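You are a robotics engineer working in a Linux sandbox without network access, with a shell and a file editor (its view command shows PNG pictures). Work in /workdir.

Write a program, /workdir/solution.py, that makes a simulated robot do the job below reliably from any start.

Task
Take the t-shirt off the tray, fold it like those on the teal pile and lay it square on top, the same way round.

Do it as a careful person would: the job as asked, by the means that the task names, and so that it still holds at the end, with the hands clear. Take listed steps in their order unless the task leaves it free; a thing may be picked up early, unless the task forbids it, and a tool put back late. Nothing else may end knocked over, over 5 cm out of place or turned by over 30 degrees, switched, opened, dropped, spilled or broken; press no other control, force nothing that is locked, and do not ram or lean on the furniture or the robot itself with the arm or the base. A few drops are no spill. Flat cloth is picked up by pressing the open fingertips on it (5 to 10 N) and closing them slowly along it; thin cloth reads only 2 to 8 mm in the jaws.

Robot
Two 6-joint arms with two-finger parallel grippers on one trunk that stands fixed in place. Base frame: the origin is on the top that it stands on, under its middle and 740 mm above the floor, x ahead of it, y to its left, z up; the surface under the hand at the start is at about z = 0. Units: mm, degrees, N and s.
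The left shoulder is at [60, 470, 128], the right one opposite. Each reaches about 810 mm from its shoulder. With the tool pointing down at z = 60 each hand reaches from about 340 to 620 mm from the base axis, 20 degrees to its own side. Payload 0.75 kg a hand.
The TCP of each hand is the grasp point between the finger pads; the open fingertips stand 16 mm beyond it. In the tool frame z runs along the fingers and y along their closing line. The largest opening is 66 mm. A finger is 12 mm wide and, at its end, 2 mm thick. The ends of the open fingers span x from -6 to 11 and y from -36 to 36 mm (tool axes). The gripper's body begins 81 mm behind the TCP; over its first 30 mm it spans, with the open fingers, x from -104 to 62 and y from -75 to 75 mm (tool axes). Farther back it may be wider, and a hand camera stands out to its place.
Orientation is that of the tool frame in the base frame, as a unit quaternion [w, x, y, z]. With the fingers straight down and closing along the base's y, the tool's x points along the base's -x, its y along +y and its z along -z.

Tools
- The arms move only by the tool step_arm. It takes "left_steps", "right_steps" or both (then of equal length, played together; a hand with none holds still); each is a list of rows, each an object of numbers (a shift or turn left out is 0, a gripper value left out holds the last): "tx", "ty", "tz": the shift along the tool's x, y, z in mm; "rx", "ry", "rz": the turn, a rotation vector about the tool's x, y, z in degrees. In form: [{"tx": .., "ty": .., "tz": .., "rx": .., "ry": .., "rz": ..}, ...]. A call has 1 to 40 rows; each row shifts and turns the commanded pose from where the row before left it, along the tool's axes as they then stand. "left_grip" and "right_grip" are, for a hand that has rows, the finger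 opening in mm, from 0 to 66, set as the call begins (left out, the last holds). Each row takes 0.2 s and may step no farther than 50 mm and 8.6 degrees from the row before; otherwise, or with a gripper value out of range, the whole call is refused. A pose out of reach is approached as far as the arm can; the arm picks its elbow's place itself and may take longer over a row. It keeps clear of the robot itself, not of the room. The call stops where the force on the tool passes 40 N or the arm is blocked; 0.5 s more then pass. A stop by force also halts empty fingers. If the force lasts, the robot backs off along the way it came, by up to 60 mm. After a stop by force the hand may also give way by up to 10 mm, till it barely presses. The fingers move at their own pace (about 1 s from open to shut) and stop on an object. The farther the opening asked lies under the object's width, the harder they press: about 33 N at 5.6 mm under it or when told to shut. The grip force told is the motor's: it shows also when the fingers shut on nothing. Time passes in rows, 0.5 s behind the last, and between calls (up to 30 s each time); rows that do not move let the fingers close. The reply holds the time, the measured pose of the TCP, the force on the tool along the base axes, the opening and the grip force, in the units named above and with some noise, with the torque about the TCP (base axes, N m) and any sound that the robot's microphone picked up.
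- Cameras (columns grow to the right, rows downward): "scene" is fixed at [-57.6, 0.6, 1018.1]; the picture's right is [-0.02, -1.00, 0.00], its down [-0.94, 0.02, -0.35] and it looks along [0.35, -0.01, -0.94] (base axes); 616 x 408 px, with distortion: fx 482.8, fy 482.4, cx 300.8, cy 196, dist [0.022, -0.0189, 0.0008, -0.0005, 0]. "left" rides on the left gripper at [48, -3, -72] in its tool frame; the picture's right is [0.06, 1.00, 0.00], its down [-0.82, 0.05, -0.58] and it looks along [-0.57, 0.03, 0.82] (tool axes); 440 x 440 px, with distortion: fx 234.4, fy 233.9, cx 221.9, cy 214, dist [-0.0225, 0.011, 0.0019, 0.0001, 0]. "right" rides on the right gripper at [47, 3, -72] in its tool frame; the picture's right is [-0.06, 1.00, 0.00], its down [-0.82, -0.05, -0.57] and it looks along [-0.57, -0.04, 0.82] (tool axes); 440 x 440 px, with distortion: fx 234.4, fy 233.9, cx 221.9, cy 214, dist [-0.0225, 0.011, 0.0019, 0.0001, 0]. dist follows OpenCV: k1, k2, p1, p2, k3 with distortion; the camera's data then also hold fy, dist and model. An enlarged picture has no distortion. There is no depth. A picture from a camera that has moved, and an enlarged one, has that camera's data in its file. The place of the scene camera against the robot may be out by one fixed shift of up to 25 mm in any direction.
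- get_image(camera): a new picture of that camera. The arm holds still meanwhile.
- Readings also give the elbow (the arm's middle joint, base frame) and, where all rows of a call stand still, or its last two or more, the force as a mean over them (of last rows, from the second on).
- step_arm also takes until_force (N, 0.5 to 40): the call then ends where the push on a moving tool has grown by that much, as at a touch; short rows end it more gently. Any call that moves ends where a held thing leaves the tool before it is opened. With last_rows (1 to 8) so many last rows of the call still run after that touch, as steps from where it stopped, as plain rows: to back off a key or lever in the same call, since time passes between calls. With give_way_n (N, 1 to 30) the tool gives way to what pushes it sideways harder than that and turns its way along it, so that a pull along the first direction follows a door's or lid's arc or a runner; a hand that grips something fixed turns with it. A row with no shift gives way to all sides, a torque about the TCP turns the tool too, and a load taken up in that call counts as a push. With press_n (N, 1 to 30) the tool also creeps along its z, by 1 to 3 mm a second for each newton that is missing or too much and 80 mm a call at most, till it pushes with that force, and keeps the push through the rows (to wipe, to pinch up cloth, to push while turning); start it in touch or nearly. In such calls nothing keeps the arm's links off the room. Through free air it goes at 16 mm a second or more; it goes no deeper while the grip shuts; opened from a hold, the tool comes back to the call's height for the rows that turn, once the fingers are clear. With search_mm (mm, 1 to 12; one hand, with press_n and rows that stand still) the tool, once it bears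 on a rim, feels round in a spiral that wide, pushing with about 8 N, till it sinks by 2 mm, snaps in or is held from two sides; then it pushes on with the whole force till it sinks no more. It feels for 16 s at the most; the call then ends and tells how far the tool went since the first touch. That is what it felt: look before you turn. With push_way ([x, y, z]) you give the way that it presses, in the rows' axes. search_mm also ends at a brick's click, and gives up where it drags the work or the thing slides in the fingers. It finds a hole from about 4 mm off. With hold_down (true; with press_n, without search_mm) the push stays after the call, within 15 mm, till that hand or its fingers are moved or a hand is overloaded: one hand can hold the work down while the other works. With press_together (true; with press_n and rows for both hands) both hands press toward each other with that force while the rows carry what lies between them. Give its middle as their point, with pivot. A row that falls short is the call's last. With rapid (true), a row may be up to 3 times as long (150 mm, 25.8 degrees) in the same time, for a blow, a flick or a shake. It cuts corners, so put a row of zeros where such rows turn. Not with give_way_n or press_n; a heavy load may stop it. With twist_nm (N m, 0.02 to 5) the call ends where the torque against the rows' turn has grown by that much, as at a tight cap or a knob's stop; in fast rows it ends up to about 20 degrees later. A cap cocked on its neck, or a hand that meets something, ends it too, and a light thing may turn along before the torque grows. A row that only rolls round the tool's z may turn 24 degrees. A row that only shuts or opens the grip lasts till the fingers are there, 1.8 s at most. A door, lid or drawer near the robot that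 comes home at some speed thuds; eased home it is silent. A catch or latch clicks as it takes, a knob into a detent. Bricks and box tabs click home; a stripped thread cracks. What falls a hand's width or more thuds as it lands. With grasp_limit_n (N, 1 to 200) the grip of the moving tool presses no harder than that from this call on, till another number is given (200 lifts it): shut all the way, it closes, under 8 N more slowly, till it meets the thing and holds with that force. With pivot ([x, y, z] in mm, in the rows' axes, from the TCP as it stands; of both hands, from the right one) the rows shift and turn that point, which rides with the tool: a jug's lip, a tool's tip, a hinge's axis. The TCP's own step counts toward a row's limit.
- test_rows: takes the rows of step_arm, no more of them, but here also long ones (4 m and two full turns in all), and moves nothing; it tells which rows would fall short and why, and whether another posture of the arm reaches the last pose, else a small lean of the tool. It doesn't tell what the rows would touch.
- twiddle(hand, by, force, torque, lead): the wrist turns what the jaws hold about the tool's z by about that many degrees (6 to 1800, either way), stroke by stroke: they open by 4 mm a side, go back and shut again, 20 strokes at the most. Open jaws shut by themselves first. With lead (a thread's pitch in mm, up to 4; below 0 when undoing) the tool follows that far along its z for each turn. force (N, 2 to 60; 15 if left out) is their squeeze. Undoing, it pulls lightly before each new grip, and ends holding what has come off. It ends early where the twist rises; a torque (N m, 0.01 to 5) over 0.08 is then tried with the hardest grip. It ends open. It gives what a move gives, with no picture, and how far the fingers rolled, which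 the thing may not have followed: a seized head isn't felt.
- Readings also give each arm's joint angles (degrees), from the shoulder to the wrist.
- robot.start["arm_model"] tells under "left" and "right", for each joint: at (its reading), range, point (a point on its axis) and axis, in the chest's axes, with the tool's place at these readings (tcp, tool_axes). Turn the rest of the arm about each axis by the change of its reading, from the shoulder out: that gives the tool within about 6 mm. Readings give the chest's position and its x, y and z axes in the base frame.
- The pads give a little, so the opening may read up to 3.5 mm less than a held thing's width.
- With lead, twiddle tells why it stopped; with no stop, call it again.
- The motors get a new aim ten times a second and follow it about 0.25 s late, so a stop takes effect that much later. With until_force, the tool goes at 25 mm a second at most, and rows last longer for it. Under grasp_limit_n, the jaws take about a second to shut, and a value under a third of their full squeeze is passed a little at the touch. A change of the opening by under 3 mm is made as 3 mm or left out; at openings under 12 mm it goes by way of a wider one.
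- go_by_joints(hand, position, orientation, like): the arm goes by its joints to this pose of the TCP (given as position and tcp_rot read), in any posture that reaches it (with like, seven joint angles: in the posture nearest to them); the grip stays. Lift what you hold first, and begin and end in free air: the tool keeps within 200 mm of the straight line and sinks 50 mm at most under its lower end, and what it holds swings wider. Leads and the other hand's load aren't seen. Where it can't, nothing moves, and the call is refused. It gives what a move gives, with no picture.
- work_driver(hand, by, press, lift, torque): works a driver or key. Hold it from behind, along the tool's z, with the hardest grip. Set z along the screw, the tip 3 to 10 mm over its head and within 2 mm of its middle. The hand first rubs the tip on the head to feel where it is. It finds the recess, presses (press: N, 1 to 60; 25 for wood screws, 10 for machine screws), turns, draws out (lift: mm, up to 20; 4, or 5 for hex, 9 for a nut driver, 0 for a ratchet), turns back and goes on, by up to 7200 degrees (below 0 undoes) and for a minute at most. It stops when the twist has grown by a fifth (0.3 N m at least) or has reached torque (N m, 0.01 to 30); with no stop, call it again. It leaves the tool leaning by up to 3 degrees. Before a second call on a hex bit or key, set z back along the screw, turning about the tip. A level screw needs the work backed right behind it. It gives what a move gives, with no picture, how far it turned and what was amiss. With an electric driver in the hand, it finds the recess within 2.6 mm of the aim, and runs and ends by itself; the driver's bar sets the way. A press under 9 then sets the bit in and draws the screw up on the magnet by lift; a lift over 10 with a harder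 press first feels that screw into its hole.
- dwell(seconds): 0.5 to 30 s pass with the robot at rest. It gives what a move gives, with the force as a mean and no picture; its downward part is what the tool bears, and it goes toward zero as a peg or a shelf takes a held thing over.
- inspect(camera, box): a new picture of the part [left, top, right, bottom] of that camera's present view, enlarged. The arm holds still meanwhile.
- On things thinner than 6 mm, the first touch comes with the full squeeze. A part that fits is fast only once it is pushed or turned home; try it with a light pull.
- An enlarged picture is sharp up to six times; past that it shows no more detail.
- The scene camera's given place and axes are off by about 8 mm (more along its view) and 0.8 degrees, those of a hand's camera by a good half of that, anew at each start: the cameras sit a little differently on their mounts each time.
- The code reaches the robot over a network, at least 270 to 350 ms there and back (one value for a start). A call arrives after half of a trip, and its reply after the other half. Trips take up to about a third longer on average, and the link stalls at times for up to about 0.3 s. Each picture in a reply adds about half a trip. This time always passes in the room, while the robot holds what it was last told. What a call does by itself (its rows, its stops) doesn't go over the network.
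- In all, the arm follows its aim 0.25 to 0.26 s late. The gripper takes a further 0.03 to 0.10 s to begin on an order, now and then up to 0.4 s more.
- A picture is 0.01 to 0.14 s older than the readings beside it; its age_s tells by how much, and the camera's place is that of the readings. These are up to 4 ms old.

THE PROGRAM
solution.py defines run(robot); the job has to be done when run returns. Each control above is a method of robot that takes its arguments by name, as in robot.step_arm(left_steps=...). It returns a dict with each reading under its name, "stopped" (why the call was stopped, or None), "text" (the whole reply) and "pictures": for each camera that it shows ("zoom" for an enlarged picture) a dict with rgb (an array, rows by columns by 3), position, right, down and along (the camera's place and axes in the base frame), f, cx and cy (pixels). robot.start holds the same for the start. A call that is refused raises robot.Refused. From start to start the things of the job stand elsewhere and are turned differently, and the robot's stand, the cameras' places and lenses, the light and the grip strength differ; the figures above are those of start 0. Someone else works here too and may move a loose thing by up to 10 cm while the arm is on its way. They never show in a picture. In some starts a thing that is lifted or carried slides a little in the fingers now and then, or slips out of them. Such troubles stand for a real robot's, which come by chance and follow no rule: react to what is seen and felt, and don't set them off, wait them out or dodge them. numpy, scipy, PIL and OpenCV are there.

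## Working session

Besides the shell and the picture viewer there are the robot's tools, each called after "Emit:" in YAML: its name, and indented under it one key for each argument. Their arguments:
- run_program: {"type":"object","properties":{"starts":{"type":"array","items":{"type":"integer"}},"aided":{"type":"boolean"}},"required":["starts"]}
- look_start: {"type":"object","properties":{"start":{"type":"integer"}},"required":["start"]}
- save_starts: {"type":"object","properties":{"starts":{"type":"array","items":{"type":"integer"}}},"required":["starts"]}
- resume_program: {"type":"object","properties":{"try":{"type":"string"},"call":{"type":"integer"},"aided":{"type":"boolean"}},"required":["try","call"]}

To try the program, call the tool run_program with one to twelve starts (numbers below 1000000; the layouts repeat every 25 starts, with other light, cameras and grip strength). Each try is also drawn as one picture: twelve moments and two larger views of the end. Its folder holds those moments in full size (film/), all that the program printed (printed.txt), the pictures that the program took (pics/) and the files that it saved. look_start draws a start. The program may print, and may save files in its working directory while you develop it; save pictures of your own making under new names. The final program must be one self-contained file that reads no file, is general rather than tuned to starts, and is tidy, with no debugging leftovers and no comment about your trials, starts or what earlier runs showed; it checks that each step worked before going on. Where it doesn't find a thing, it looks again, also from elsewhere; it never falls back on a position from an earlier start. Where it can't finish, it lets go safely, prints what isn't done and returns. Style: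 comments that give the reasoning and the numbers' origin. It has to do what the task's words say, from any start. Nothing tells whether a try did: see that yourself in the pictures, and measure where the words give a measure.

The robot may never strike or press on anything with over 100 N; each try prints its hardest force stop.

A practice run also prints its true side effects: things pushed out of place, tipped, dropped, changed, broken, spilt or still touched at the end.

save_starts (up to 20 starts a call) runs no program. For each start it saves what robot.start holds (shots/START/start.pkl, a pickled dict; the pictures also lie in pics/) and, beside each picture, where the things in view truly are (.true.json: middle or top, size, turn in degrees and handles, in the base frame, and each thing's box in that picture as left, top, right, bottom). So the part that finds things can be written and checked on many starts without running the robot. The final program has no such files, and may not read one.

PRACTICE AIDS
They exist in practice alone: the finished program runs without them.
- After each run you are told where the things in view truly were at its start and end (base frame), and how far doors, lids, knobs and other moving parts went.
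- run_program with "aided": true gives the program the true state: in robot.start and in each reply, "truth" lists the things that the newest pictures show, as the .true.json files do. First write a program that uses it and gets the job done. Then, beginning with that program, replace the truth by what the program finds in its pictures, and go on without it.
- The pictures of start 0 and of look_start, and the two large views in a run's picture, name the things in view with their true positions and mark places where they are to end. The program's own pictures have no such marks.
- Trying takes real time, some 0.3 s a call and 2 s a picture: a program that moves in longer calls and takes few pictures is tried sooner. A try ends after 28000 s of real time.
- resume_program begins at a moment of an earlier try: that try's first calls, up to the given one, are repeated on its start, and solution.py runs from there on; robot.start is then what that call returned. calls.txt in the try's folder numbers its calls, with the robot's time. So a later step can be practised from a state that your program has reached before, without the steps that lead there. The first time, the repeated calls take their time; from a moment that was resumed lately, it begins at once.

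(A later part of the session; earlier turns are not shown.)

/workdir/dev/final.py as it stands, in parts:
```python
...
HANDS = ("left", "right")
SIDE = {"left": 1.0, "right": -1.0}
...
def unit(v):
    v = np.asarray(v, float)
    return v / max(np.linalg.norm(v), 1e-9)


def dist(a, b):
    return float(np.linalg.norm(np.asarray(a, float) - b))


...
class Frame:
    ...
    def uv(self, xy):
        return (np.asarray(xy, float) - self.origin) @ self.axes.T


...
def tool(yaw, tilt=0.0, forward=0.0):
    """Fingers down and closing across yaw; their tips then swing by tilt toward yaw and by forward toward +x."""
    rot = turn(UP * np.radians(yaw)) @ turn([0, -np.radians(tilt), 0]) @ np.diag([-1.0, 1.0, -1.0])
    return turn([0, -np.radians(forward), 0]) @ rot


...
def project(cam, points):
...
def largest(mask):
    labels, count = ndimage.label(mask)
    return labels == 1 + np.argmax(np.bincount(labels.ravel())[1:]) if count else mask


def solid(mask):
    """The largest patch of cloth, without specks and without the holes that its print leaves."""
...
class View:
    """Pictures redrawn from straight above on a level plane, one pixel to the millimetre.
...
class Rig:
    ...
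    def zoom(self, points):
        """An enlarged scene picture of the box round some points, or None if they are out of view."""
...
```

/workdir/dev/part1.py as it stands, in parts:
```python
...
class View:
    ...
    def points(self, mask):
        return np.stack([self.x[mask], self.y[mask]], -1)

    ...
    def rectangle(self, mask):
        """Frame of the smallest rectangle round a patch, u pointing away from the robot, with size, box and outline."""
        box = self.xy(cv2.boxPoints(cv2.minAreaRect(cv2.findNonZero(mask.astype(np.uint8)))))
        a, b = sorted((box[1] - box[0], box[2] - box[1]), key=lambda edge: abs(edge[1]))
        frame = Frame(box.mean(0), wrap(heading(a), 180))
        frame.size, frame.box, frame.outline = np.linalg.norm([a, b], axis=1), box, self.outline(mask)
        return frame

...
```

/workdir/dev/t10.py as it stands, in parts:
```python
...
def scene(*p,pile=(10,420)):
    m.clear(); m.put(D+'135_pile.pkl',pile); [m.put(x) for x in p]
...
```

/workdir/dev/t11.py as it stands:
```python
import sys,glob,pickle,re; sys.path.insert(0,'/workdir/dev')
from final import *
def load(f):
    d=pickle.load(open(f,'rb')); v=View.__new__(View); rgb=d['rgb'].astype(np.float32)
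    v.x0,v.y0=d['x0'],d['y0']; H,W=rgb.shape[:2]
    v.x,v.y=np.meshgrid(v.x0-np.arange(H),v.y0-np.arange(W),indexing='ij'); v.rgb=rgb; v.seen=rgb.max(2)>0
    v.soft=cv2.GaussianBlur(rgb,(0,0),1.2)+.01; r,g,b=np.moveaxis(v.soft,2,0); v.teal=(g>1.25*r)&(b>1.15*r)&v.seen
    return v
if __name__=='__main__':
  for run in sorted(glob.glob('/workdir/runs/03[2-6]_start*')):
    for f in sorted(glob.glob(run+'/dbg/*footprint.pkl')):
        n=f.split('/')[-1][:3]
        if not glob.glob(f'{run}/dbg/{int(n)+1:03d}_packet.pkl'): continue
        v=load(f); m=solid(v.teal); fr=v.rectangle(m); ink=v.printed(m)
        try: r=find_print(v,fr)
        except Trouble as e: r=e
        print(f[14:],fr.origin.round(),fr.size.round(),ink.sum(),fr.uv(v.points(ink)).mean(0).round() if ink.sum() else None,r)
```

```bash
cd /workdir; ls runs/037_start160/pics | head -40; head -c 900 runs/037_start160/calls.txt; echo; cat runs/037_start160/pics/$(ls runs/037_start160/pics | grep zoom | grep json | head -1); cat dev/mock.py
```

```text
000_left.json
000_left.png
000_right.json
000_right.png
000_scene.json
000_scene.png
002_zoom.json
002_zoom.png
005_zoom.json
005_zoom.png
007_zoom.json
007_zoom.png
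010_zoom.json
010_zoom.png
012_zoom.json
012_zoom.png
015_zoom.json
015_zoom.png
019_zoom.json
019_zoom.png
022_zoom.json
022_zoom.png
024_zoom.json
024_zoom.png
027_zoom.json
027_zoom.png
029_zoom.json
029_zoom.png
031_zoom.json
031_zoom.png
034_scene.json
034_scene.png
036_left.json
036_left.png
039_left.json
039_left.png
041_left.json
041_left.png
044_zoom.json
044_zoom.png
1 4.5 s step_arm
2 4.8 s inspect
3 7.0 s step_arm
4 7.3 s inspect
5 9.3 s step_arm
6 9.6 s inspect
7 12.2 s step_arm
8 12.5 s inspect
9 14.9 s step_arm
10 15.2 s inspect
11 17.6 s step_arm
12 17.9 s inspect
13 23.5 s step_arm
14 28.4 s step_arm
15 28.7 s inspect
16 30.5 s step_arm
17 30.8 s inspect
18 32.8 s step_arm
19 33.1 s inspect
20 35.5 s step_arm
21 35.8 s inspect
22 37.6 s step_arm
23 37.9 s inspect
24 40.1 s step_arm
25 40.4 s inspect
26 45.3 s step_arm
27 45.7 s get_image
28 48.0 s step_arm
29 48.4 s get_image
30 51.3 s step_arm
31 51.6 s get_image
32 54.4 s step_arm
33 54.7 s get_image
34 57.8 s step_arm
35 58.2 s inspect
36 62.2 s step_arm
37 64.6 s step_arm
38 66.5 s step_arm
39 68.3 s step_arm
40 71.9 s step_arm
41 74.5 s step_arm
42 76.1 s step_arm
43 77.3 s step_arm
44 78.5 s step_arm
45 79.7 s step_arm
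46 80.9 s step_arm
47 82.1 s step_arm
48 83.3 s step_arm
49 84.5 s st
{"position": [283.5, -291.0, 1024.5], "right": [0.9768, 0.2141, 0.0], "down": [0.192, -0.876, -0.4423], "along": [-0.0947, 0.4321, -0.8968], "f": 3770.6, "cx": -477.7, "cy": 410.6, "age_s": 0.024}"""A kinematic stand-in for the robot that shows recorded top views; only for catching programming errors."""
import sys,pickle,glob,os; sys.path.insert(0,'/workdir/dev')
import numpy as np,cv2
from scipy.spatial.transform import Rotation as R
import base
from base import View,project
class Mock:
    class Refused(Exception): pass
    def __init__(s,start=21):
        s.start=pickle.load(open(f'/workdir/shots/{start}/start.pkl','rb')); s.st=dict(s.start); s.pose={}; s.mount={}
        for h in ('left','right'):
            w,x,y,z=s.start[h+'_tcp_rot']; p,r=np.array(s.start[h+'_position'],float),R.from_quat([x,y,z,w]).as_matrix(); s.pose[h]=[p,r]
            c=s.start['pictures'][h]; s.mount[h]=dict(c,position=r.T@(np.array(c['position'])-p),**{k:r.T@np.array(c[k]) for k in ('right','down','along')})
        rng=np.random.default_rng(0); n=cv2.GaussianBlur(rng.normal(size=(1100,1700)),(0,0),4)*100
        s.bg=np.clip(np.array([170,130,85])*(1+n[...,None]/100),0,255).astype(np.uint8); s.world=s.bg.copy(); s.calls=0
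    def clear(s): s.world=s.bg.copy()
    def put(s,pkl,shift=(0,0),only_teal=True):
        d=pickle.load(open(sorted(glob.glob(pkl))[-1],'rb')); im=d['rgb']; f=im.astype(float)
        m=(f[...,1]>1.25*f[...,0])&(f[...,2]>1.15*f[...,0])
        from scipy import ndimage
        m=ndimage.binary_fill_holes(base.largest(m)) if only_teal else im.max(2)>0
        r,c=np.nonzero(m); s.world[(r+900-d['x0']-shift[0]).astype(int),(c+950-d['y0']-shift[1]).astype(int)]=im[m]
    def tray(s,x,y): s.world[900-x-165:900-x+165,950-y-130:950-y+130]=(170,165,155)
    def render(s,c):
        H,W=c['rgb'].shape[:2]; u,v=np.meshgrid(np.arange(W),np.arange(H)); ray=((u-c['cx'])/c['f'])[...,None]*c['right']+((v-c['cy'])/c['f'])[...,None]*c['down']+c['along']
        p=c['position']+ray*((15-c['position'][2])/np.minimum(ray[...,2],-.01))[...,None]
        c={k:v for k,v in c.items() if k not in('dist','fy')}; c['rgb']=cv2.remap(s.world,(950-p[...,1]).astype('f'),(900-p[...,0]).astype('f'),cv2.INTER_LINEAR,borderMode=cv2.BORDER_REFLECT); return c
    def get_image(s,camera):
        if camera=='scene': c=s.start['pictures']['scene']
        else:
            p,r=s.pose[camera]; m=s.mount[camera]; c=dict(m,position=p+r@m['position'],**{k:r@m[k] for k in ('right','down','along')})
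        return dict(pictures={camera:s.render(c)},text='',stopped=None)
    def inspect(s,camera,box):
        c=s.start['pictures']['scene']; k=2
        return dict(pictures={'zoom':s.render(dict(c,f=c['f']*k,cx=(c['cx']-box[0])*k,cy=(c['cy']-box[1])*k,rgb=np.zeros(((box[3]-box[1])*k,(box[2]-box[0])*k,3))))},text='',stopped=None)
    def step_arm(s,**k):
        import json; json.dumps(k); s.calls+=1; st=dict(s.st,text='',stopped=None,clock=s.calls)
        for h in ('left','right'):
            assert h+'_grip' not in k or h+'_steps' in k
            assert 1<=len(k.get(h+'_steps',[0]))<=40
            for row in k.get(h+'_steps',[]):
                t=np.array([row[a] for a in('tx','ty','tz')]); w=np.array([row[a] for a in('rx','ry','rz')]); assert np.linalg.norm(t)<=50 and np.linalg.norm(w)<=8.6
                p,r=s.pose[h]; s.pose[h]=[p+r@t,r@R.from_rotvec(np.radians(w)).as_matrix()]
            p,r=s.pose[h]; x,y,z,w=R.from_matrix(r).as_quat(); st[h+'_position']=list(p); st[h+'_tcp_rot']=[w,x,y,z]
            if h+'_grip' in k: st[h+'_finger_gap']=max(k[h+'_grip'],3)
        s.st=st; return st
```

```bash
cd /workdir/dev; cat > t16.py <<'E'
import sys,glob,json; sys.path.insert(0,'/workdir/dev')
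from final import *
from PIL import Image
T=((400, 300, 40, 45, 90), (330, 150, 40, 45, 100), (230, 180, 40, 45, 110),(430, 120, 90, 70, 90), (440, 300, 100, 70, 90), (330, 250, 200, 70, 90))
for run in sorted(glob.glob('/workdir/runs/037_start*')+glob.glob('/workdir/runs/03[56]_start*')):
    fs=sorted(glob.glob(run+'/pics/*zoom.png')); sc=sorted(glob.glob(run+'/pics/*scene.png'))
    if len(sc)<2: continue
    fs=[f for f in fs if f<sc[1]]
    if len(fs)!=12: print(run,len(fs)); continue
    out=[]
    for i,f in enumerate(fs):
        cam={k:np.array(v) if isinstance(v,list) else v for k,v in json.load(open(f[:-3]+'json')).items()}; cam['rgb']=np.array(Image.open(f).convert('RGB'))
        h=HANDS[i//6]; x,y,z,t,yaw=T[i%6]; rot=tool(-SIDE[h]*yaw,t); tcp=np.array([x,SIDE[h]*y,z if h=='left' else max(z,150)])
        image = cv2.GaussianBlur(cam["rgb"], (0, 0), 1.0).astype(float)
        high, low = image.max(2), image.min(2)
        dark = (high < 0.5 * np.percentile(high, 75)) & (high - low < 0.38 * high + 3)
        dark = largest(ndimage.binary_opening(dark, np.ones((3, 3))))
        if dark.sum()<500: out.append(-1); continue
        px=np.argwhere(dark)[:,::-1].astype(float); d=unit(project(cam, tcp + 16 * rot[:, 2]) - project(cam, tcp - 20 * rot[:, 2]))
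        s=dist(tcp,cam['position'])/cam['f']; al=px@d*s; 
        out.append(round((al>al.max()-12).sum()*s*s/12,1))
    print(run[-12:],out)
E
python3 t16.py
```

```text
035_start136 [np.float64(7.9), np.float64(8.8), np.float64(10.1), np.float64(7.0), np.float64(6.7), np.float64(6.9), np.float64(8.5), np.float64(9.5), np.float64(9.2), np.float64(8.8), np.float64(9.1), np.float64(8.5)]
035_start137 [np.float64(8.3), np.float64(9.8), np.float64(10.2), np.float64(8.8), np.float64(9.0), np.float64(7.9), np.float64(7.9), np.float64(8.3), np.float64(8.6), np.float64(8.9), np.float64(9.7), np.float64(8.1)]
035_start138 [np.float64(7.9), np.float64(9.0), np.float64(8.4), np.float64(9.6), np.float64(10.2), np.float64(9.9), np.float64(10.8), np.float64(10.3), np.float64(8.2), np.float64(11.5), np.float64(12.6), np.float64(11.5)]
035_start139 [np.float64(8.6), np.float64(9.7), np.float64(10.8), np.float64(7.4), np.float64(6.6), np.float64(7.1), np.float64(9.6), np.float64(9.5), np.float64(7.1), np.float64(11.3), np.float64(10.9), np.float64(10.0)]
035_start140 [np.float64(8.2), np.float64(10.6), np.float64(10.7), np.float64(7.6), np.float64(6.8), np.float64(7.1), np.float64(7.2), np.float64(8.3), np.float64(8.5), np.float64(9.0), np.float64(9.2), np.float64(7.6)]
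035_start141 [np.float64(8.6), np.float64(8.5), np.float64(8.2), np.float64(10.0), np.float64(10.6), np.float64(10.1), np.float64(11.8), np.float64(11.2), np.float64(10.3), np.float64(13.3), np.float64(12.9), np.float64(12.6)]
035_start142 [np.float64(7.7), np.float64(9.3), np.float64(9.4), np.float64(7.2), np.float64(6.2), np.float64(6.9), np.float64(8.4), np.float64(8.8), np.float64(10.6), np.float64(8.9), np.float64(9.5), np.float64(8.6)]
035_start143 [np.float64(9.1), np.float64(9.8), np.float64(10.3), np.float64(9.7), np.float64(10.3), np.float64(9.4), np.float64(7.6), np.float64(8.0), np.float64(8.0), np.float64(9.6), np.float64(9.8), np.float64(8.9)]
035_start144 [np.float64(7.6), np.float64(8.3), np.float64(8.8), np.float64(8.1), np.float64(8.9), np.float64(8.0), np.float64(10.1), np.float64(10.6), np.float64(13.9), np.float64(10.1), np.float64(10.3), np.float64(9.5)]
035_start145 [np.float64(7.0), np.float64(8.4), np.float64(8.2), np.float64(10.2), np.float64(10.8), np.float64(10.3), np.float64(10.2), np.float64(10.0), np.float64(7.8), np.float64(11.7), np.float64(12.1), np.float64(11.0)]
035_start146 [np.float64(7.2), np.float64(8.5), np.float64(8.1), np.float64(6.6), np.float64(6.1), np.float64(8.7), np.float64(10.0), np.float64(9.8), np.float64(7.9), np.float64(11.1), np.float64(10.9), np.float64(10.2)]
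035_start147 [np.float64(9.4), np.float64(10.6), np.float64(11.0), np.float64(8.2), np.float64(8.0), np.float64(9.2), np.float64(8.0), np.float64(8.4), np.float64(10.6), np.float64(12.9), np.float64(8.0), np.float64(9.5)]
036_start148 [np.float64(6.9), np.float64(7.8), np.float64(7.7), np.float64(9.1), np.float64(9.6), np.float64(9.6), np.float64(11.1), np.float64(10.4), np.float64(8.0), np.float64(11.4), np.float64(12.6), np.float64(11.4)]
036_start149 [np.float64(7.7), np.float64(9.1), np.float64(9.1), np.float64(7.3), np.float64(7.5), np.float64(7.6), np.float64(8.2), np.float64(10.2), np.float64(42.4), np.float64(8.5), np.float64(8.9), np.float64(7.5)]
036_start150 [np.float64(8.2), np.float64(9.3), np.float64(9.9), np.float64(7.3), np.float64(6.3), np.float64(6.8), np.float64(9.8), np.float64(9.4), np.float64(9.8), np.float64(10.7), np.float64(11.3), np.float64(10.2)]
036_start151 [np.float64(6.3), np.float64(7.4), np.float64(7.5), np.float64(6.0), np.float64(5.5), np.float64(8.0), np.float64(10.8), np.float64(11.7), np.float64(8.9), np.float64(11.6), np.float64(12.0), np.float64(11.6)]
036_start152 [np.float64(9.0), np.float64(10.2), np.float64(10.7), np.float64(8.2), np.float64(8.8), np.float64(8.1), np.float64(7.9), np.float64(9.6), np.float64(4.8), np.float64(8.5), np.float64(9.1), np.float64(8.0)]
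036_start153 [np.float64(7.7), np.float64(8.6), np.float64(8.2), np.float64(9.2), np.float64(9.8), np.float64(9.4), np.float64(10.8), np.float64(10.6), np.float64(10.1), np.float64(11.2), np.float64(11.5), np.float64(10.8)]
036_start154 [np.float64(8.2), np.float64(8.3), np.float64(8.6), np.float64(9.4), np.float64(9.8), np.float64(9.1), np.float64(8.7), np.float64(9.7), np.float64(10.7), np.float64(9.2), np.float64(9.4), np.float64(8.3)]
036_start155 [np.float64(8.2), np.float64(9.3), np.float64(9.6), np.float64(6.9), np.float64(6.3), np.float64(7.7), np.float64(10.0), np.float64(9.3), np.float64(9.6), np.float64(11.0), np.float64(11.4), np.float64(10.8)]
036_start156 [np.float64(8.9), np.float64(10.5), np.float64(11.1), np.float64(8.5), np.float64(8.9), np.float64(8.4), np.float64(8.2), np.float64(7.8), np.float64(7.8), np.float64(9.6), np.float64(9.4), np.float64(8.6)]
036_start157 [np.float64(7.7), np.float64(8.9), np.float64(9.3), np.float64(7.6), np.float64(7.3), np.float64(7.4), np.float64(9.4), np.float64(9.1), np.float64(8.5), np.float64(9.9), np.float64(10.5), np.float64(9.6)]
036_start158 [np.float64(9.6), np.float64(9.2), np.float64(8.2), np.float64(10.9), np.float64(11.6), np.float64(11.3), np.float64(10.3), np.float64(10.1), np.float64(8.5), np.float64(12.0), np.float64(12.4), np.float64(11.5)]
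036_start159 [np.float64(9.5), np.float64(9.6), np.float64(9.4), np.float64(9.9), np.float64(10.4), np.float64(10.1), np.float64(10.5), np.float64(9.9), np.float64(7.9), np.float64(11.5), np.float64(11.9), np.float64(11.4)]
037_start160 [np.float64(6.9), np.float64(7.5), np.float64(7.4), np.float64(7.2), np.float64(7.6), np.float64(6.3), np.float64(14.1), np.float64(29.1), np.float64(47.0), np.float64(8.8), np.float64(8.2), np.float64(8.5)]
037_start161 [np.float64(8.6), np.float64(9.7), np.float64(10.4), np.float64(8.4), np.float64(8.4), np.float64(9.4), np.float64(8.9), np.float64(9.1), np.float64(11.3), np.float64(9.0), np.float64(8.1), np.float64(9.2)]
037_start162 [np.float64(8.3), np.float64(9.0), np.float64(9.4), np.float64(8.9), np.float64(9.7), np.float64(8.8), np.float64(8.7), np.float64(8.6), np.float64(8.8), np.float64(9.5), np.float64(10.1), np.float64(9.0)]
037_start163 [np.float64(9.0), np.float64(9.9), np.float64(10.3), np.float64(8.9), np.float64(9.2), np.float64(8.8), np.float64(9.6), np.float64(9.0), np.float64(8.0), np.float64(10.7), np.float64(11.1), np.float64(10.2)]
037_start164 [np.float64(8.7), np.float64(11.6), np.float64(11.1), np.float64(7.2), np.float64(6.4), np.float64(7.0), np.float64(9.1), np.float64(9.1), np.float64(8.1), np.float64(9.6), np.float64(10.5), np.float64(10.4)]
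037_start165 [np.float64(8.5), np.float64(9.1), np.float64(10.0), np.float64(8.4), np.float64(9.1), np.float64(8.4), np.float64(8.3), np.float64(8.1), np.float64(8.0), np.float64(9.9), np.float64(10.1), np.float64(9.1)]
037_start166 [np.float64(7.8), np.float64(9.4), np.float64(8.5), np.float64(7.1), np.float64(6.0), np.float64(6.4), np.float64(6.6), np.float64(9.1), np.float64(2.3), np.float64(11.1), np.float64(10.7), np.float64(10.1)]
037_start167 [np.float64(8.2), np.float64(10.2), np.float64(10.6), np.float64(7.6), np.float64(7.1), np.float64(7.0), np.float64(7.5), np.float64(8.3), np.float64(8.9), np.float64(8.7), np.float64(8.8), np.float64(8.3)]
037_start168 [np.float64(7.9), np.float64(8.7), np.float64(9.2), np.float64(9.1), np.float64(9.8), np.float64(8.9), np.float64(8.1), np.float64(9.1), np.float64(10.0), np.float64(8.9), np.float64(9.0), np.float64(7.7)]
037_start169 [np.float64(9.4), np.float64(11.4), np.float64(11.6), np.float64(9.7), np.float64(10.0), np.float64(9.6), np.float64(10.2), np.float64(9.9), np.float64(8.4), np.float64(11.7), np.float64(10.3), np.float64(9.9)]
037_start170 [np.float64(7.0), np.float64(8.1), np.float64(8.0), np.float64(9.8), np.float64(10.6), np.float64(10.3), np.float64(10.3), np.float64(10.1), np.float64(7.8), np.float64(11.7), np.float64(12.4), np.float64(10.7)]
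037_start171 [np.float64(9.0), np.float64(8.8), np.float64(8.8), np.float64(9.6), np.float64(10.2), np.float64(9.6), np.float64(10.4), np.float64(10.1), np.float64(9.2), np.float64(11.0), np.float64(11.5), np.float64(10.3)]
```

```bash
cd /workdir; for s in 163 171 168 161 165; do echo == $s; grep -n -m1 -B3 -A6 ' held ' runs/037_start$s/log.txt | cut -c1-230; done
```

```text
== 163
137-[152 383s 1604r]    l [170.5 260.7 302.2] F[ 3.7 -1.8  6.1] g7.6/12 r [181.8 114.6 299.8] F[0.5 2.1 4.5] g7.3/19
138-[153 389s 1667r]    l [405.1 281.3  64.1] F[-8.6  1.2  1.8] g7.9/11 r [412.8 135.7  66. ] F[-12.4 -12.4   5.4] g7.6/19
139-[154 389s 1674r] print 2314 1366
140:[154 389s 1674r] held [-3.6 22.5] 2.0
141-[155 395s 1764r]    l [167.9 263.1 303.2] F[-2.3  2.9 -7. ] g7.3/10 r [181.4 116.3 300.3] F[ -4.6 -15.   -9.9] g7.3/18
142-[156 397s 1786r]    l [167.  238.4 301.8] F[-0.7  4.7 -6.2] g7.3/11 r [194.4  98.7 284.2] F[ 2.9 12.8  3.8] g7.3/18
143-[157 403s 1903r]    l [401.3 280.   63.8] F[-8.9  1.3  1.3] g7.6/11 r [426.3 135.4  65.8] F[-7.6 -6.9  6.3] g7.3/19
144-[158 403s 1912r] print 2332 1401
145-[158 403s 1912r] held [ 1.4 -1.8] 7.9
146-[159 406s 1956r]    l [402.3 280.4  63.9] F[-1.4  1.4  1. ] g33.7/0 r [433.6 132.8  64.9] F[-0.9 -2.5  4.5] g33.7/0
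== 171
147-[170 418s 1589r]    l [163.8 249.2 300. ] F[ 3.5 -4.2  4.5] g6.2/31 r [183.3 104.  298. ] F[0.9 3.5 5.6] g6.9/31
148-[171 424s 1658r]    l [400.4 277.7  67.3] F[-7.7  1.9  0.9] g6.2/31 r [417.1 132.4  68.5] F[-11.3 -10.6   4.5] g7.1/31
149-[172 424s 1664r] print 2079 1145
150:[172 424s 1664r] held [-17.6  11.3] 2.0
151-[173 430s 1746r]    l [162.  252.5 306.8] F[-1.9  4.4 -6.9] g6.2/31 r [183.5 104.5 303.3] F[ -4.5 -14.4  -9.1] g6.9/32
152-[174 431s 1763r]    l [166.7 240.3 306.6] F[-0.8  3.4 -3.9] g6.2/30 r [194.6  99.1 288.7] F[ 3.7 13.3  5.4] g6.9/31
153-[175 438s 1856r]    l [403.9 277.8  67.7] F[-7.4  1.3 -0.4] g6.2/31 r [425.9 134.1  68.2] F[-3.  -2.6  4.2] g7.0/31
154-[176 438s 1862r] print 1985 1270
155-[176 438s 1862r] held [-11.3   1.3] 4.9
156-[177 440s 1888r]    l [405.2 278.   68. ] F[-6.7  1.4 -0.5] g34.2/0 r [432.4 131.3  64.5] F[ -8.9 -11.1   1.9] g33.9/0
== 168
134-[149 383s 1544r]    l [179.1 235.2 302.1] F[ 3.6 -4.   4.7] g6.0/32 r [205.   93.5 300.7] F[ 0.9 -1.9  0.1] g6.4/15
135-[150 389s 1617r]    l [412.9 279.3  65.4] F[-8.1  0.9  0.7] g6.0/32 r [437.9 134.2  67.1] F[-12.  -11.5   4.3] g6.4/16
136-[151 389s 1623r] print 2280 1046
137:[151 389s 1623r] held [-3.6 -9.7] 2.0
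138-[152 395s 1700r]    l [177.3 238.8 304.8] F[-2.   4.  -5.9] g6.0/32 r [205.9  94.2 302.5] F[ -5.  -11.8  -7.3] g6.0/14
139-[153 397s 1711r]    l [182.9 248.  305. ] F[ 0.8 -2.6  1.6] g6.0/32 r [203.3 105.  303.2] F[-2.5 -8.4 -4.5] g6.0/14
140-[154 403s 1787r]    l [417.7 280.1  65.2] F[-8.8  1.5  0.7] g6.0/32 r [435.6 132.9  65. ] F[-11.2 -10.6   5.1] g6.4/15
141-[155 403s 1795r] print 2325 1056
142-[155 403s 1795r] held [-5.8  2. ] -0.5
143-[156 406s 1856r]    l [419.2 280.6  65.3] F[-4.3  2.3  1.3] g34.0/0 r [444.  129.4  63.6] F[-0.5 -2.1  3.9] g34.0/0
== 161
52-[66 155s 662r]    l [298.   41.9   1.5] F[ 0.5 -1.8 14.6] g44.3/0
53-[67 162s 716r]    l [299.3  43.6   1.5] F[-0.5  3.   7.5] g3.8/9
54-[68 164s 726r]    l [298.6  44.6  79.6] F[-0.1 -2.  -3.7] g3.8/8 r [ 149.3 -244.2  102. ] F[ 0.8 -0.3 -5.1] g3.0/32
55:[69 168s 770r]    l [408.5 237.4 327. ] F[-5.1  3.7 -7.1] g0.0/25 r [ 412.8 -235.   326.1] F[6.6 3.9 6.6] g3.0/32 stopped in row 15 (left hand): the held thing left the tool; the commanded pose is now the measured one
56-[69 168s 770r] TROUBLE spread_out stopped in row 15 (left hand): the held thing left the tool; the commanded pose is now the measured one
57-[70 170s 780r]    l [408.6 237.4 327.3] F[-5.7  4.4 -6.5] g40.0/0
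58-[71 173s 797r]    l [302.9 540.1 237. ] F[5.9 1.8 3.2] g40.0/0
59-[72 178s 834r]    r [153.8 156.9  62.2] F[0.9 3.1 3.2] g2.7/32
60-[73 180s 848r]    r [153.7 156.2  62.2] F[ -1.4 -13.   -3.5] g39.7/0
61-[74 185s 854r]    r [ 296.8 -540.2  238.2] F[-4.3  0.9 -5.1] g39.7/0
== 165
137-[151 386s 1581r]    l [165.4 242.5 299.6] F[ 3.9 -3.8  4.5] g6.8/31 r [182.7 100.7 285.6] F[ 3.8 11.1  6.5] g7.0/31
138-[152 392s 1642r]    l [402.8 263.5  67.5] F[-6.7  1.7  1.2] g6.8/31 r [417.5 113.9  74.7] F[-11.3 -13.5  -0.3] g7.0/31
139-[153 392s 1647r] print 2084 541
140:[153 392s 1647r] held [ 5.  -6.2] 2.0
141-[154 395s 1678r]    l [403.6 263.5  67.7] F[-1.   0.1  0.4] g33.8/0 r [417.4 114.1  74.3] F[3.3 3.3 1.6] g34.0/0
142-[155 398s 1701r]    l [444.8 267.  109.2] F[ 0.1  0.1 -5.3] g33.8/0 r [461.1 118.9 103.1] F[ 3.7  5.2 -3.6] g34.0/0
143-[156 402s 1705r]    l [300.1 537.7 227.2] F[ 1.2  0.  -4.3] g33.8/0 r [ 299.7 -537.9  237.3] F[-3.4  0.8 -5.4] g34.0/0
144-[157 402s 1706r] print 2229 1772
145-[157 402s 1706r] footprint [322.9 178.7] 7.4 [248.2 217.2]
146-[157 402s 1706r] judge neck [-102.8   -9.5] slant 4.9 spacing 56.8 [ 9.3 -3.4 -5.6  8.9]
```

```bash
cd /workdir; grep -h ' tray \[' runs/037_start*/log.txt runs/036_start*/log.txt | cut -c1-100 | head -70; ls runs/040_start153/dbg runs/037_start161/dbg | head -60; python3 - <<'E'
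import json,glob
for k in (0,1,2,3,25,74):
    t=json.load(open(glob.glob(f'/workdir/shots/{k}/pics/*scene.true.json')[0]))
    t=t if isinstance(t,list) else t.get('things',t)
    print([ (x['name'],x.get('centre',x.get('middle')),x.get('size'),x.get('yaw')) for x in t if 'tray' in x['name']])
E
```

```text
[73 139s 499r] tray [246.5 -80.4] -42.3 [268.3 339.9]
[74 139s 500r] tray [246.5 -80.6] -42.4 [268.8 340.1]
[44 88s 276r] tray [ 318.8 -206.9] 10.4 [335.1 263. ]
[45 88s 277r] tray [ 318.8 -206.8] 10.4 [335.3 263. ]
[280 783s 3647r] tray [ 314.9 -211.5] 10.7 [335.  262.9]
[44 86s 269r] tray [ 297.9 -127.9] 18.4 [333.3 264.1]
[45 86s 270r] tray [ 298.  -127.9] 18.4 [333.3 264.1]
[254 677s 3161r] tray [ 300.3 -134.4] 16.4 [333.3 263.8]
[43 85s 223r] tray [ 302.7 -229.3] 12.0 [334. 265.]
[44 85s 224r] tray [ 302.7 -229.3] 12.0 [334.  265.1]
[44 92s 242r] tray [ 258.5 -190.8] -16.5 [333.2 263. ]
[45 92s 243r] tray [ 258.5 -190.8] -16.5 [333.2 263. ]
[196 497s 2272r] tray [ 252.  -195.5] -17.5 [333.4 263.2]
[43 87s 238r] tray [ 277.3 -142.9] -5.7 [332.4 262.4]
[44 87s 238r] tray [ 277.4 -143. ] -5.6 [332.3 262.5]
[176 450s 1884r] tray [ 276.8 -146.7] -5.1 [332.1 262.4]
[44 87s 230r] tray [ 296.2 -136.9] -16.9 [330.9 260.6]
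[45 87s 231r] tray [ 296.2 -136.9] -16.9 [330.9 260.7]
[198 502s 2244r] tray [ 298.8 -143.5] -19.2 [330.7 260.6]
[43 86s 240r] tray [ 290.  -213.2] 12.2 [333.5 264.5]
[44 86s 240r] tray [ 290.  -213.2] 12.2 [333.6 264.4]
[294 717s 2990r] tray [ 290.4 -221.6] 13.4 [333.5 264.2]
[43 86s 230r] tray [ 300.4 -144.2] 3.8 [333.8 264.5]
[44 86s 230r] tray [ 300.5 -144.2] 3.8 [333.7 264.5]
[178 461s 2055r] tray [ 301.2 -153.4] 5.5 [333.9 264.5]
[44 84s 243r] tray [ 262.  -164.9] 13.9 [333.8 265.5]
[45 84s 243r] tray [ 262.2 -164.6] 13.7 [333.7 265.7]
[180 438s 1810r] tray [ 276.8 -169.9] 6.1 [333.6 265.9]
[43 88s 244r] tray [ 271.6 -178.4] -1.0 [332.6 262.3]
[44 88s 245r] tray [ 271.6 -178.4] -1.0 [332.6 262.3]
[175 456s 1849r] tray [ 267.1 -183. ] -1.0 [332.6 262.1]
[44 89s 261r] tray [ 257.9 -156.1] 15.3 [332.4 263.1]
[45 89s 262r] tray [ 258.  -156.2] 15.3 [332.4 263. ]
[44 90s 299r] tray [ 281.8 -193.3] 5.4 [331.8 262.3]
[45 90s 300r] tray [ 281.9 -193.4] 5.5 [332.  262.1]
[43 84s 302r] tray [ 279.6 -200.6] -5.2 [333.7 264.3]
[44 84s 303r] tray [ 279.6 -200.5] -5.2 [333.6 264.3]
[43 83s 263r] tray [ 271.7 -180.1] -19.0 [334.1 263.6]
[44 83s 264r] tray [ 271.9 -180. ] -18.9 [334.2 263.6]
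[44 90s 286r] tray [ 311.1 -199.6] 4.9 [332.6 262.1]
[45 90s 287r] tray [ 311.1 -199.6] 4.9 [332.6 262.2]
[43 86s 277r] tray [ 312.6 -199. ] -14.2 [334.8 264.6]
[44 86s 278r] tray [ 312.6 -199. ] -14.2 [334.8 264.6]
[44 89s 285r] tray [ 268.7 -176.8] -21.1 [335. 265.]
[45 89s 285r] tray [ 268.7 -176.8] -21.1 [335. 265.]
[43 85s 269r] tray [ 285.9 -139. ] -14.4 [334.2 264.3]
[44 85s 270r] tray [ 285.9 -138.9] -14.4 [334.2 264.3]
[44 87s 281r] tray [ 288.5 -218.3] -2.0 [333.7 263.8]
[45 87s 282r] tray [ 288.6 -218.3] -1.9 [333.5 264.1]
[44 86s 302r] tray [ 293.6 -133. ] -15.5 [335.6 266.3]
[45 86s 303r] tray [ 293.5 -133.1] -15.5 [335.5 265.7]
[43 86s 280r] tray [ 261.  -200.7] -23.1 [333.9 263.8]
[44 86s 281r] tray [ 261.  -200.6] -23.1 [333.7 263.8]
[44 87s 299r] tray [ 286.  -135.9] 12.8 [334.1 263.6]
[45 87s 301r] tray [ 285.9 -135.9] 12.8 [334.3 263.7]
[44 90s 295r] tray [ 263.4 -206.4] 8.4 [333.8 265.7]
[45 90s 296r] tray [ 263.5 -206.4] 8.5 [333.8 265.8]
runs/037_start161/dbg:
034_footprint.pkl
034_footprint.png
044_tray.pkl
044_tray.png
045_tray.pkl
045_tray.png
052_state.pkl
052_state.png
057_line.pkl
057_line.png
063_diag.pkl
063_diag.png
076_state.pkl
076_state.png
082_line.pkl
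082_line.png
087_line.pkl
087_line.png
092_line.pkl
092_line.png
105_state.pkl
105_state.png
115_state.pkl
115_state.png
122_line.pkl
122_line.png
128_diag.pkl
128_diag.png
132_state.pkl
132_state.png
138_line.pkl
138_line.png
144_diag.pkl
144_diag.png
156_state.pkl
156_state.png
162_line.pkl
162_line.png
168_diag.pkl
168_diag.png
178_state.pkl
178_state.png
188_state.pkl
188_state.png
189_side.pkl
189_side.png
194_hold.pkl
194_hold.png
198_side.pkl
198_side.png
203_hold.pkl
203_hold.png
207_side.pkl
207_side.png
212_hold.pkl
212_hold.png
216_side.pkl
216_side.png
221_hold.pkl
[('laundry tray', [268.0, -184.0, 11.0], [260.0, 330.0, 22.0], 71.0)]
[('laundry tray', [309.0, -200.0, 11.0], [260.0, 330.0, 22.0], 95.0)]
[('laundry tray', [304.0, -200.0, 11.0], [260.0, 330.0, 22.0], 75.0)]
[('laundry tray', [268.0, -178.0, 11.0], [260.0, 330.0, 22.0], 69.0)]
[('laundry tray', [268.0, -184.0, 11.0], [260.0, 330.0, 22.0], 71.0)]
[('laundry tray', [273.0, -197.0, 11.0], [260.0, 330.0, 22.0], 85.0)]
```

```bash
cd /workdir/dev; ls ../runs/040_start153/ ../runs/040_*/dbg | head -50; cat > t17.py <<'E'
from t11 import *
def tray(view):
    r, g, b = np.moveaxis(view.soft, 2, 0)
    wood = np.median(view.soft[(r > 1.25 * b) & view.seen], 0)
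    grey = (b / r > 1.22 * wood[2] / wood[0]) & (b > 0.9 * wood[2]) & view.seen & ~view.teal
    whole = largest(ndimage.binary_opening(ndimage.binary_fill_holes(ndimage.binary_closing(grey | view.teal, iterations=2)) & (view.x < 515), np.ones((9, 9))))
    mask = whole & ndimage.binary_opening(grey & ~ndimage.binary_fill_holes(view.teal), np.ones((5,5)))
    old = largest(ndimage.binary_opening(ndimage.binary_fill_holes(grey) & (view.x < 515), np.ones((9, 9))))
    return view.rectangle(mask), mask, view.rectangle(old), old
ims=[]
for f in sorted(glob.glob('/workdir/runs/040_*/dbg/*full.pkl'))+sorted(glob.glob('/workdir/runs/03[67]_*/dbg/*tray.pkl'))[::2]:
    v=load(f); fr,m,fo,o=tray(v)
    on=np.all(np.abs(fr.uv(v.points(v.teal))) < fr.size / 2, 1).sum()
    print(f[14:],fr.origin.round(),round(fr.angle,1),fr.size.round(),m.sum(),'| old',fo.origin.round(),round(fo.angle,1),fo.size.round(),o.sum(),'on',on)
E
python3 t17.py
```

```text
../runs/040_start153/:
calls.txt
dbg
film
film.png
log.txt
pics
printed.txt
solution.py

../runs/040_start153/dbg:
027_full.pkl
027_full.png

../runs/040_start158/dbg:
027_full.pkl
027_full.png

../runs/040_start160/dbg:
027_full.pkl
027_full.png

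../runs/040_start162/dbg:
027_full.pkl
027_full.png

../runs/040_start165/dbg:
027_full.pkl
027_full.png

../runs/040_start166/dbg:
027_full.pkl
027_full.png
040_start153/dbg/027_full.pkl [ 268. -177.] -21.1 [336. 265.] 47329 | old [ 268. -177.] -21.1 [336. 265.] 88095 on 33880
040_start158/dbg/027_full.pkl [ 286. -136.] 12.8 [334. 264.] 48125 | old [ 286. -136.] 12.8 [334. 264.] 87120 on 33545
040_start160/dbg/027_full.pkl [ 327. -139.] 17.9 [341. 270.] 50745 | old [ 327. -139.] 17.9 [341. 270.] 90754 on 35437
040_start162/dbg/027_full.pkl [ 298. -128.] 18.4 [333. 264.] 49558 | old [ 298. -128.] 18.4 [333. 264.] 87034 on 33544
040_start165/dbg/027_full.pkl [ 278. -143.] -5.7 [332. 262.] 48614 | old [ 278. -143.] -5.7 [332. 262.] 86180 on 32848
040_start166/dbg/027_full.pkl [ 295. -138.] -16.8 [331. 261.] 48333 | old [ 295. -138.] -16.8 [331. 261.] 85237 on 30431
036_start148/dbg/044_tray.pkl [ 282. -193.] 5.4 [332. 262.] 85914 | old [ 282. -193.] 5.4 [332. 262.] 85972 on 0
036_start149/dbg/043_tray.pkl [ 280. -201.] -5.2 [334. 264.] 87064 | old [ 280. -201.] -5.2 [334. 264.] 87082 on 0
036_start150/dbg/043_tray.pkl [ 272. -180.] -19.0 [334. 264.] 87079 | old [ 272. -180.] -19.0 [334. 264.] 87237 on 0
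036_start151/dbg/044_tray.pkl [ 311. -200.] 4.9 [333. 262.] 86351 | old [ 311. -200.] 4.9 [333. 262.] 86416 on 0
036_start152/dbg/043_tray.pkl [ 313. -199.] -14.2 [335. 265.] 87458 | old [ 313. -199.] -14.2 [335. 265.] 87622 on 0
036_start153/dbg/044_tray.pkl [ 269. -177.] -21.1 [335. 265.] 87812 | old [ 269. -177.] -21.1 [335. 265.] 87923 on 0
036_start154/dbg/043_tray.pkl [291. -75.] -14.4 [357. 391.] 87246 | old [ 286. -139.] -14.4 [334. 264.] 87347 on 18040
036_start155/dbg/044_tray.pkl [ 289. -218.] -2.0 [334. 264.] 86925 | old [ 289. -218.] -2.0 [334. 264.] 87074 on 0
036_start156/dbg/044_tray.pkl [286. -72.] -15.5 [382. 379.] 87992 | old [ 294. -133.] -15.5 [336. 266.] 88005 on 17073
036_start157/dbg/043_tray.pkl [ 261. -201.] -23.1 [334. 264.] 87068 | old [ 261. -201.] -23.1 [334. 264.] 87170 on 0
036_start158/dbg/044_tray.pkl [ 286. -136.] 12.8 [334. 264.] 87007 | old [ 286. -136.] 12.8 [334. 264.] 87099 on 0
036_start159/dbg/044_tray.pkl [ 263. -206.] 8.4 [334. 266.] 87301 | old [ 263. -206.] 8.4 [334. 266.] 87582 on 0
037_start160/dbg/073_tray.pkl [247. -80.] -42.3 [268. 340.] 87274 | old [247. -80.] -42.3 [268. 340.] 87263 on 2523
037_start161/dbg/044_tray.pkl [ 319. -207.] 10.4 [335. 263.] 87152 | old [ 319. -207.] 10.4 [335. 263.] 87152 on 0
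037_start161/dbg/280_tray.pkl [ 315. -211.] 10.7 [335. 263.] 87143 | old [ 315. -211.] 10.7 [335. 263.] 87143 on 0
037_start162/dbg/045_tray.pkl [ 298. -128.] 18.4 [333. 264.] 87113 | old [ 298. -128.] 18.4 [333. 264.] 87129 on 0
037_start163/dbg/043_tray.pkl [ 303. -229.] 12.0 [334. 265.] 87589 | old [ 303. -229.] 12.0 [334. 265.] 87659 on 0
037_start164/dbg/044_tray.pkl [ 259. -191.] -16.5 [333. 263.] 86074 | old [ 259. -191.] -16.5 [333. 263.] 86809 on 0
037_start164/dbg/196_tray.pkl [ 252. -195.] -17.5 [333. 263.] 86006 | old [ 252. -195.] -17.5 [333. 263.] 86867 on 0
037_start165/dbg/044_tray.pkl [ 277. -143.] -5.6 [332. 262.] 86294 | old [ 277. -143.] -5.6 [332. 262.] 86294 on 0
037_start166/dbg/044_tray.pkl [ 296. -137.] -16.9 [331. 261.] 85208 | old [ 296. -137.] -16.9 [331. 261.] 85290 on 0
037_start166/dbg/198_tray.pkl [ 299. -143.] -19.2 [331. 261.] 85152 | old [ 299. -143.] -19.2 [331. 261.] 85222 on 0
037_start167/dbg/044_tray.pkl [ 290. -213.] 12.2 [334. 264.] 87274 | old [ 290. -213.] 12.2 [334. 264.] 87332 on 0
037_start168/dbg/043_tray.pkl [ 300. -144.] 3.8 [334. 265.] 87244 | old [ 300. -144.] 3.8 [334. 265.] 87356 on 0
037_start168/dbg/178_tray.pkl [ 301. -153.] 5.5 [334. 265.] 87208 | old [ 301. -153.] 5.5 [334. 265.] 87330 on 0
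037_start169/dbg/045_tray.pkl [ 262. -165.] 13.7 [334. 266.] 87295 | old [ 262. -165.] 13.7 [334. 266.] 87444 on 0
037_start170/dbg/043_tray.pkl [ 272. -178.] -1.0 [333. 262.] 86493 | old [ 272. -178.] -1.0 [333. 262.] 86545 on 0
037_start170/dbg/175_tray.pkl [ 267. -183.] -1.0 [333. 262.] 86355 | old [ 267. -183.] -1.0 [333. 262.] 86477 on 0
037_start171/dbg/045_tray.pkl [ 258. -156.] 15.3 [332. 263.] 86221 | old [ 258. -156.] 15.3 [332. 263.] 86585 on 0
```

```bash
cd /workdir/dev; cat > t18.py <<'E'
import sys,glob,pickle,json; sys.path.insert(0,'/workdir/dev')
from final import *
for k in sorted(int(p.split('/')[-1]) for p in glob.glob('/workdir/shots/*')):
    s=pickle.load(open(f'/workdir/shots/{k}/start.pkl','rb'))
    view=View([s['pictures']['scene']],20,(20,560),(-560,160))
    r, g, b = np.moveaxis(view.soft, 2, 0)
    wood = np.median(view.soft[(r > 1.25 * b) & view.seen], 0)
    grey = (b / r > 1.22 * wood[2] / wood[0]) & (b > 0.9 * wood[2]) & view.seen & ~view.teal
    m = largest(ndimage.binary_opening(ndimage.binary_fill_holes(grey) & (view.x < 515), np.ones((9, 9))))
    fr=view.rectangle(m)
    ins=np.max(np.abs(fr.uv(view.points(solid(view.teal))))-fr.size/2,1)
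    print(k,fr.size.round(),m.sum(),round(ins.max()),end=' | ' if k%4!=3 else '\n')
E
python3 t18.py
```

```text
0 [337. 266.] 88560 -12 | 1 [332. 266.] 86902 -16 | 2 [331. 263.] 85741 -13 | 3 [343. 270.] 91117 -12
4 [341. 268.] 90375 -11 | 5 [328. 259.] 83946 -13 | 6 [339. 268.] 89554 -14 | 7 [334. 264.] 87179 -12
8 [338. 270.] 89218 -17 | 9 [330. 263.] 85597 -14 | 10 [339. 269.] 89965 -15 | 11 [331. 264.] 86315 -15
12 [342. 273.] 92081 -15 | 13 [338. 269.] 89560 -14 | 14 [336. 267.] 88291 -13 | 15 [336. 265.] 88190 -11
16 [338. 266.] 89017 -12 | 17 [337. 266.] 88177 -14 | 18 [338. 269.] 89740 -14 | 19 [337. 266.] 88682 -13
20 [337. 266.] 88760 -12 | 21 [336. 268.] 88668 -12 | 22 [342. 271.] 91885 -14 | 23 [339. 269.] 89935 -14
24 [343. 272.] 91968 -15 | 25 [341. 269.] 90846 -12 | 26 [339. 267.] 89397 -14 | 27 [334. 263.] 86715 -11
28 [335. 265.] 87491 -13 | 29 [334. 264.] 87307 -13 | 30 [339. 269.] 90024 -16 | 31 [340. 268.] 89944 -12
32 [336. 267.] 88361 -13 | 33 [338. 269.] 89205 -16 | 34 [338. 268.] 89289 -15 | 35 [340. 269.] 89881 -15
36 [331. 263.] 85741 -15 | 37 [336. 266.] 88067 -14 | 38 [337. 266.] 88074 -16 | 39 [347. 271.] 92542 -14
40 [329. 261.] 84798 -13 | 41 [339. 269.] 89699 -14 | 42 [338. 268.] 89314 -15 | 43 [331. 263.] 85711 -11
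44 [332. 262.] 85494 -13 | 45 [335. 266.] 87985 -13 | 46 [340. 269.] 90217 -15 | 47 [340. 270.] 90526 -12
48 [339. 269.] 89953 -14 | 49 [336. 266.] 87845 -13 | 50 [337. 265.] 88224 -12 | 51 [336. 268.] 88850 -15
52 [340. 271.] 91140 -15 | 53 [340. 268.] 89630 -13 | 54 [338. 267.] 88932 -10 | 55 [340. 270.] 90690 -14
56 [342. 269.] 90851 -12 | 57 [338. 266.] 88783 -15 | 58 [336. 265.] 87816 -14 | 59 [334. 265.] 87592 -14
60 [335. 266.] 88220 -13 | 61 [340. 269.] 89899 -15 | 62 [340. 270.] 90394 -17 | 63 [340. 268.] 89635 -14
64 [343. 272.] 92070 -14 | 65 [339. 268.] 89387 -13 | 66 [339. 267.] 89101 -10 | 67 [338. 267.] 88993 -12
68 [347. 274.] 93705 -14 | 69 [338. 269.] 89451 -15 | 70 [337. 266.] 88652 -12 | 71 [338. 269.] 89586 -14
72 [341. 269.] 90591 -13 | 73 [337. 266.] 88295 -14 | 74 [337. 266.] 88808 -13 | 75 [342. 269.] 87567 -10
76 [336. 267.] 88722 -14 | 77 [339. 269.] 90076 -12 | 78 [341. 269.] 88836 -11 | 79 [335. 265.] 87640 -13
80 [336. 267.] 88695 -15 | 81 [339. 266.] 89231 -11 | 82 [335. 266.] 87904 -11 | 83 [335. 267.] 88239 -15
84 [336. 267.] 88413 -15 | 85 [336. 266.] 88339 -15 | 86 [335. 266.] 50689 -15 | 87 [339. 270.] 52009 -15
160 [336. 267.] 88438 -9 | 
```

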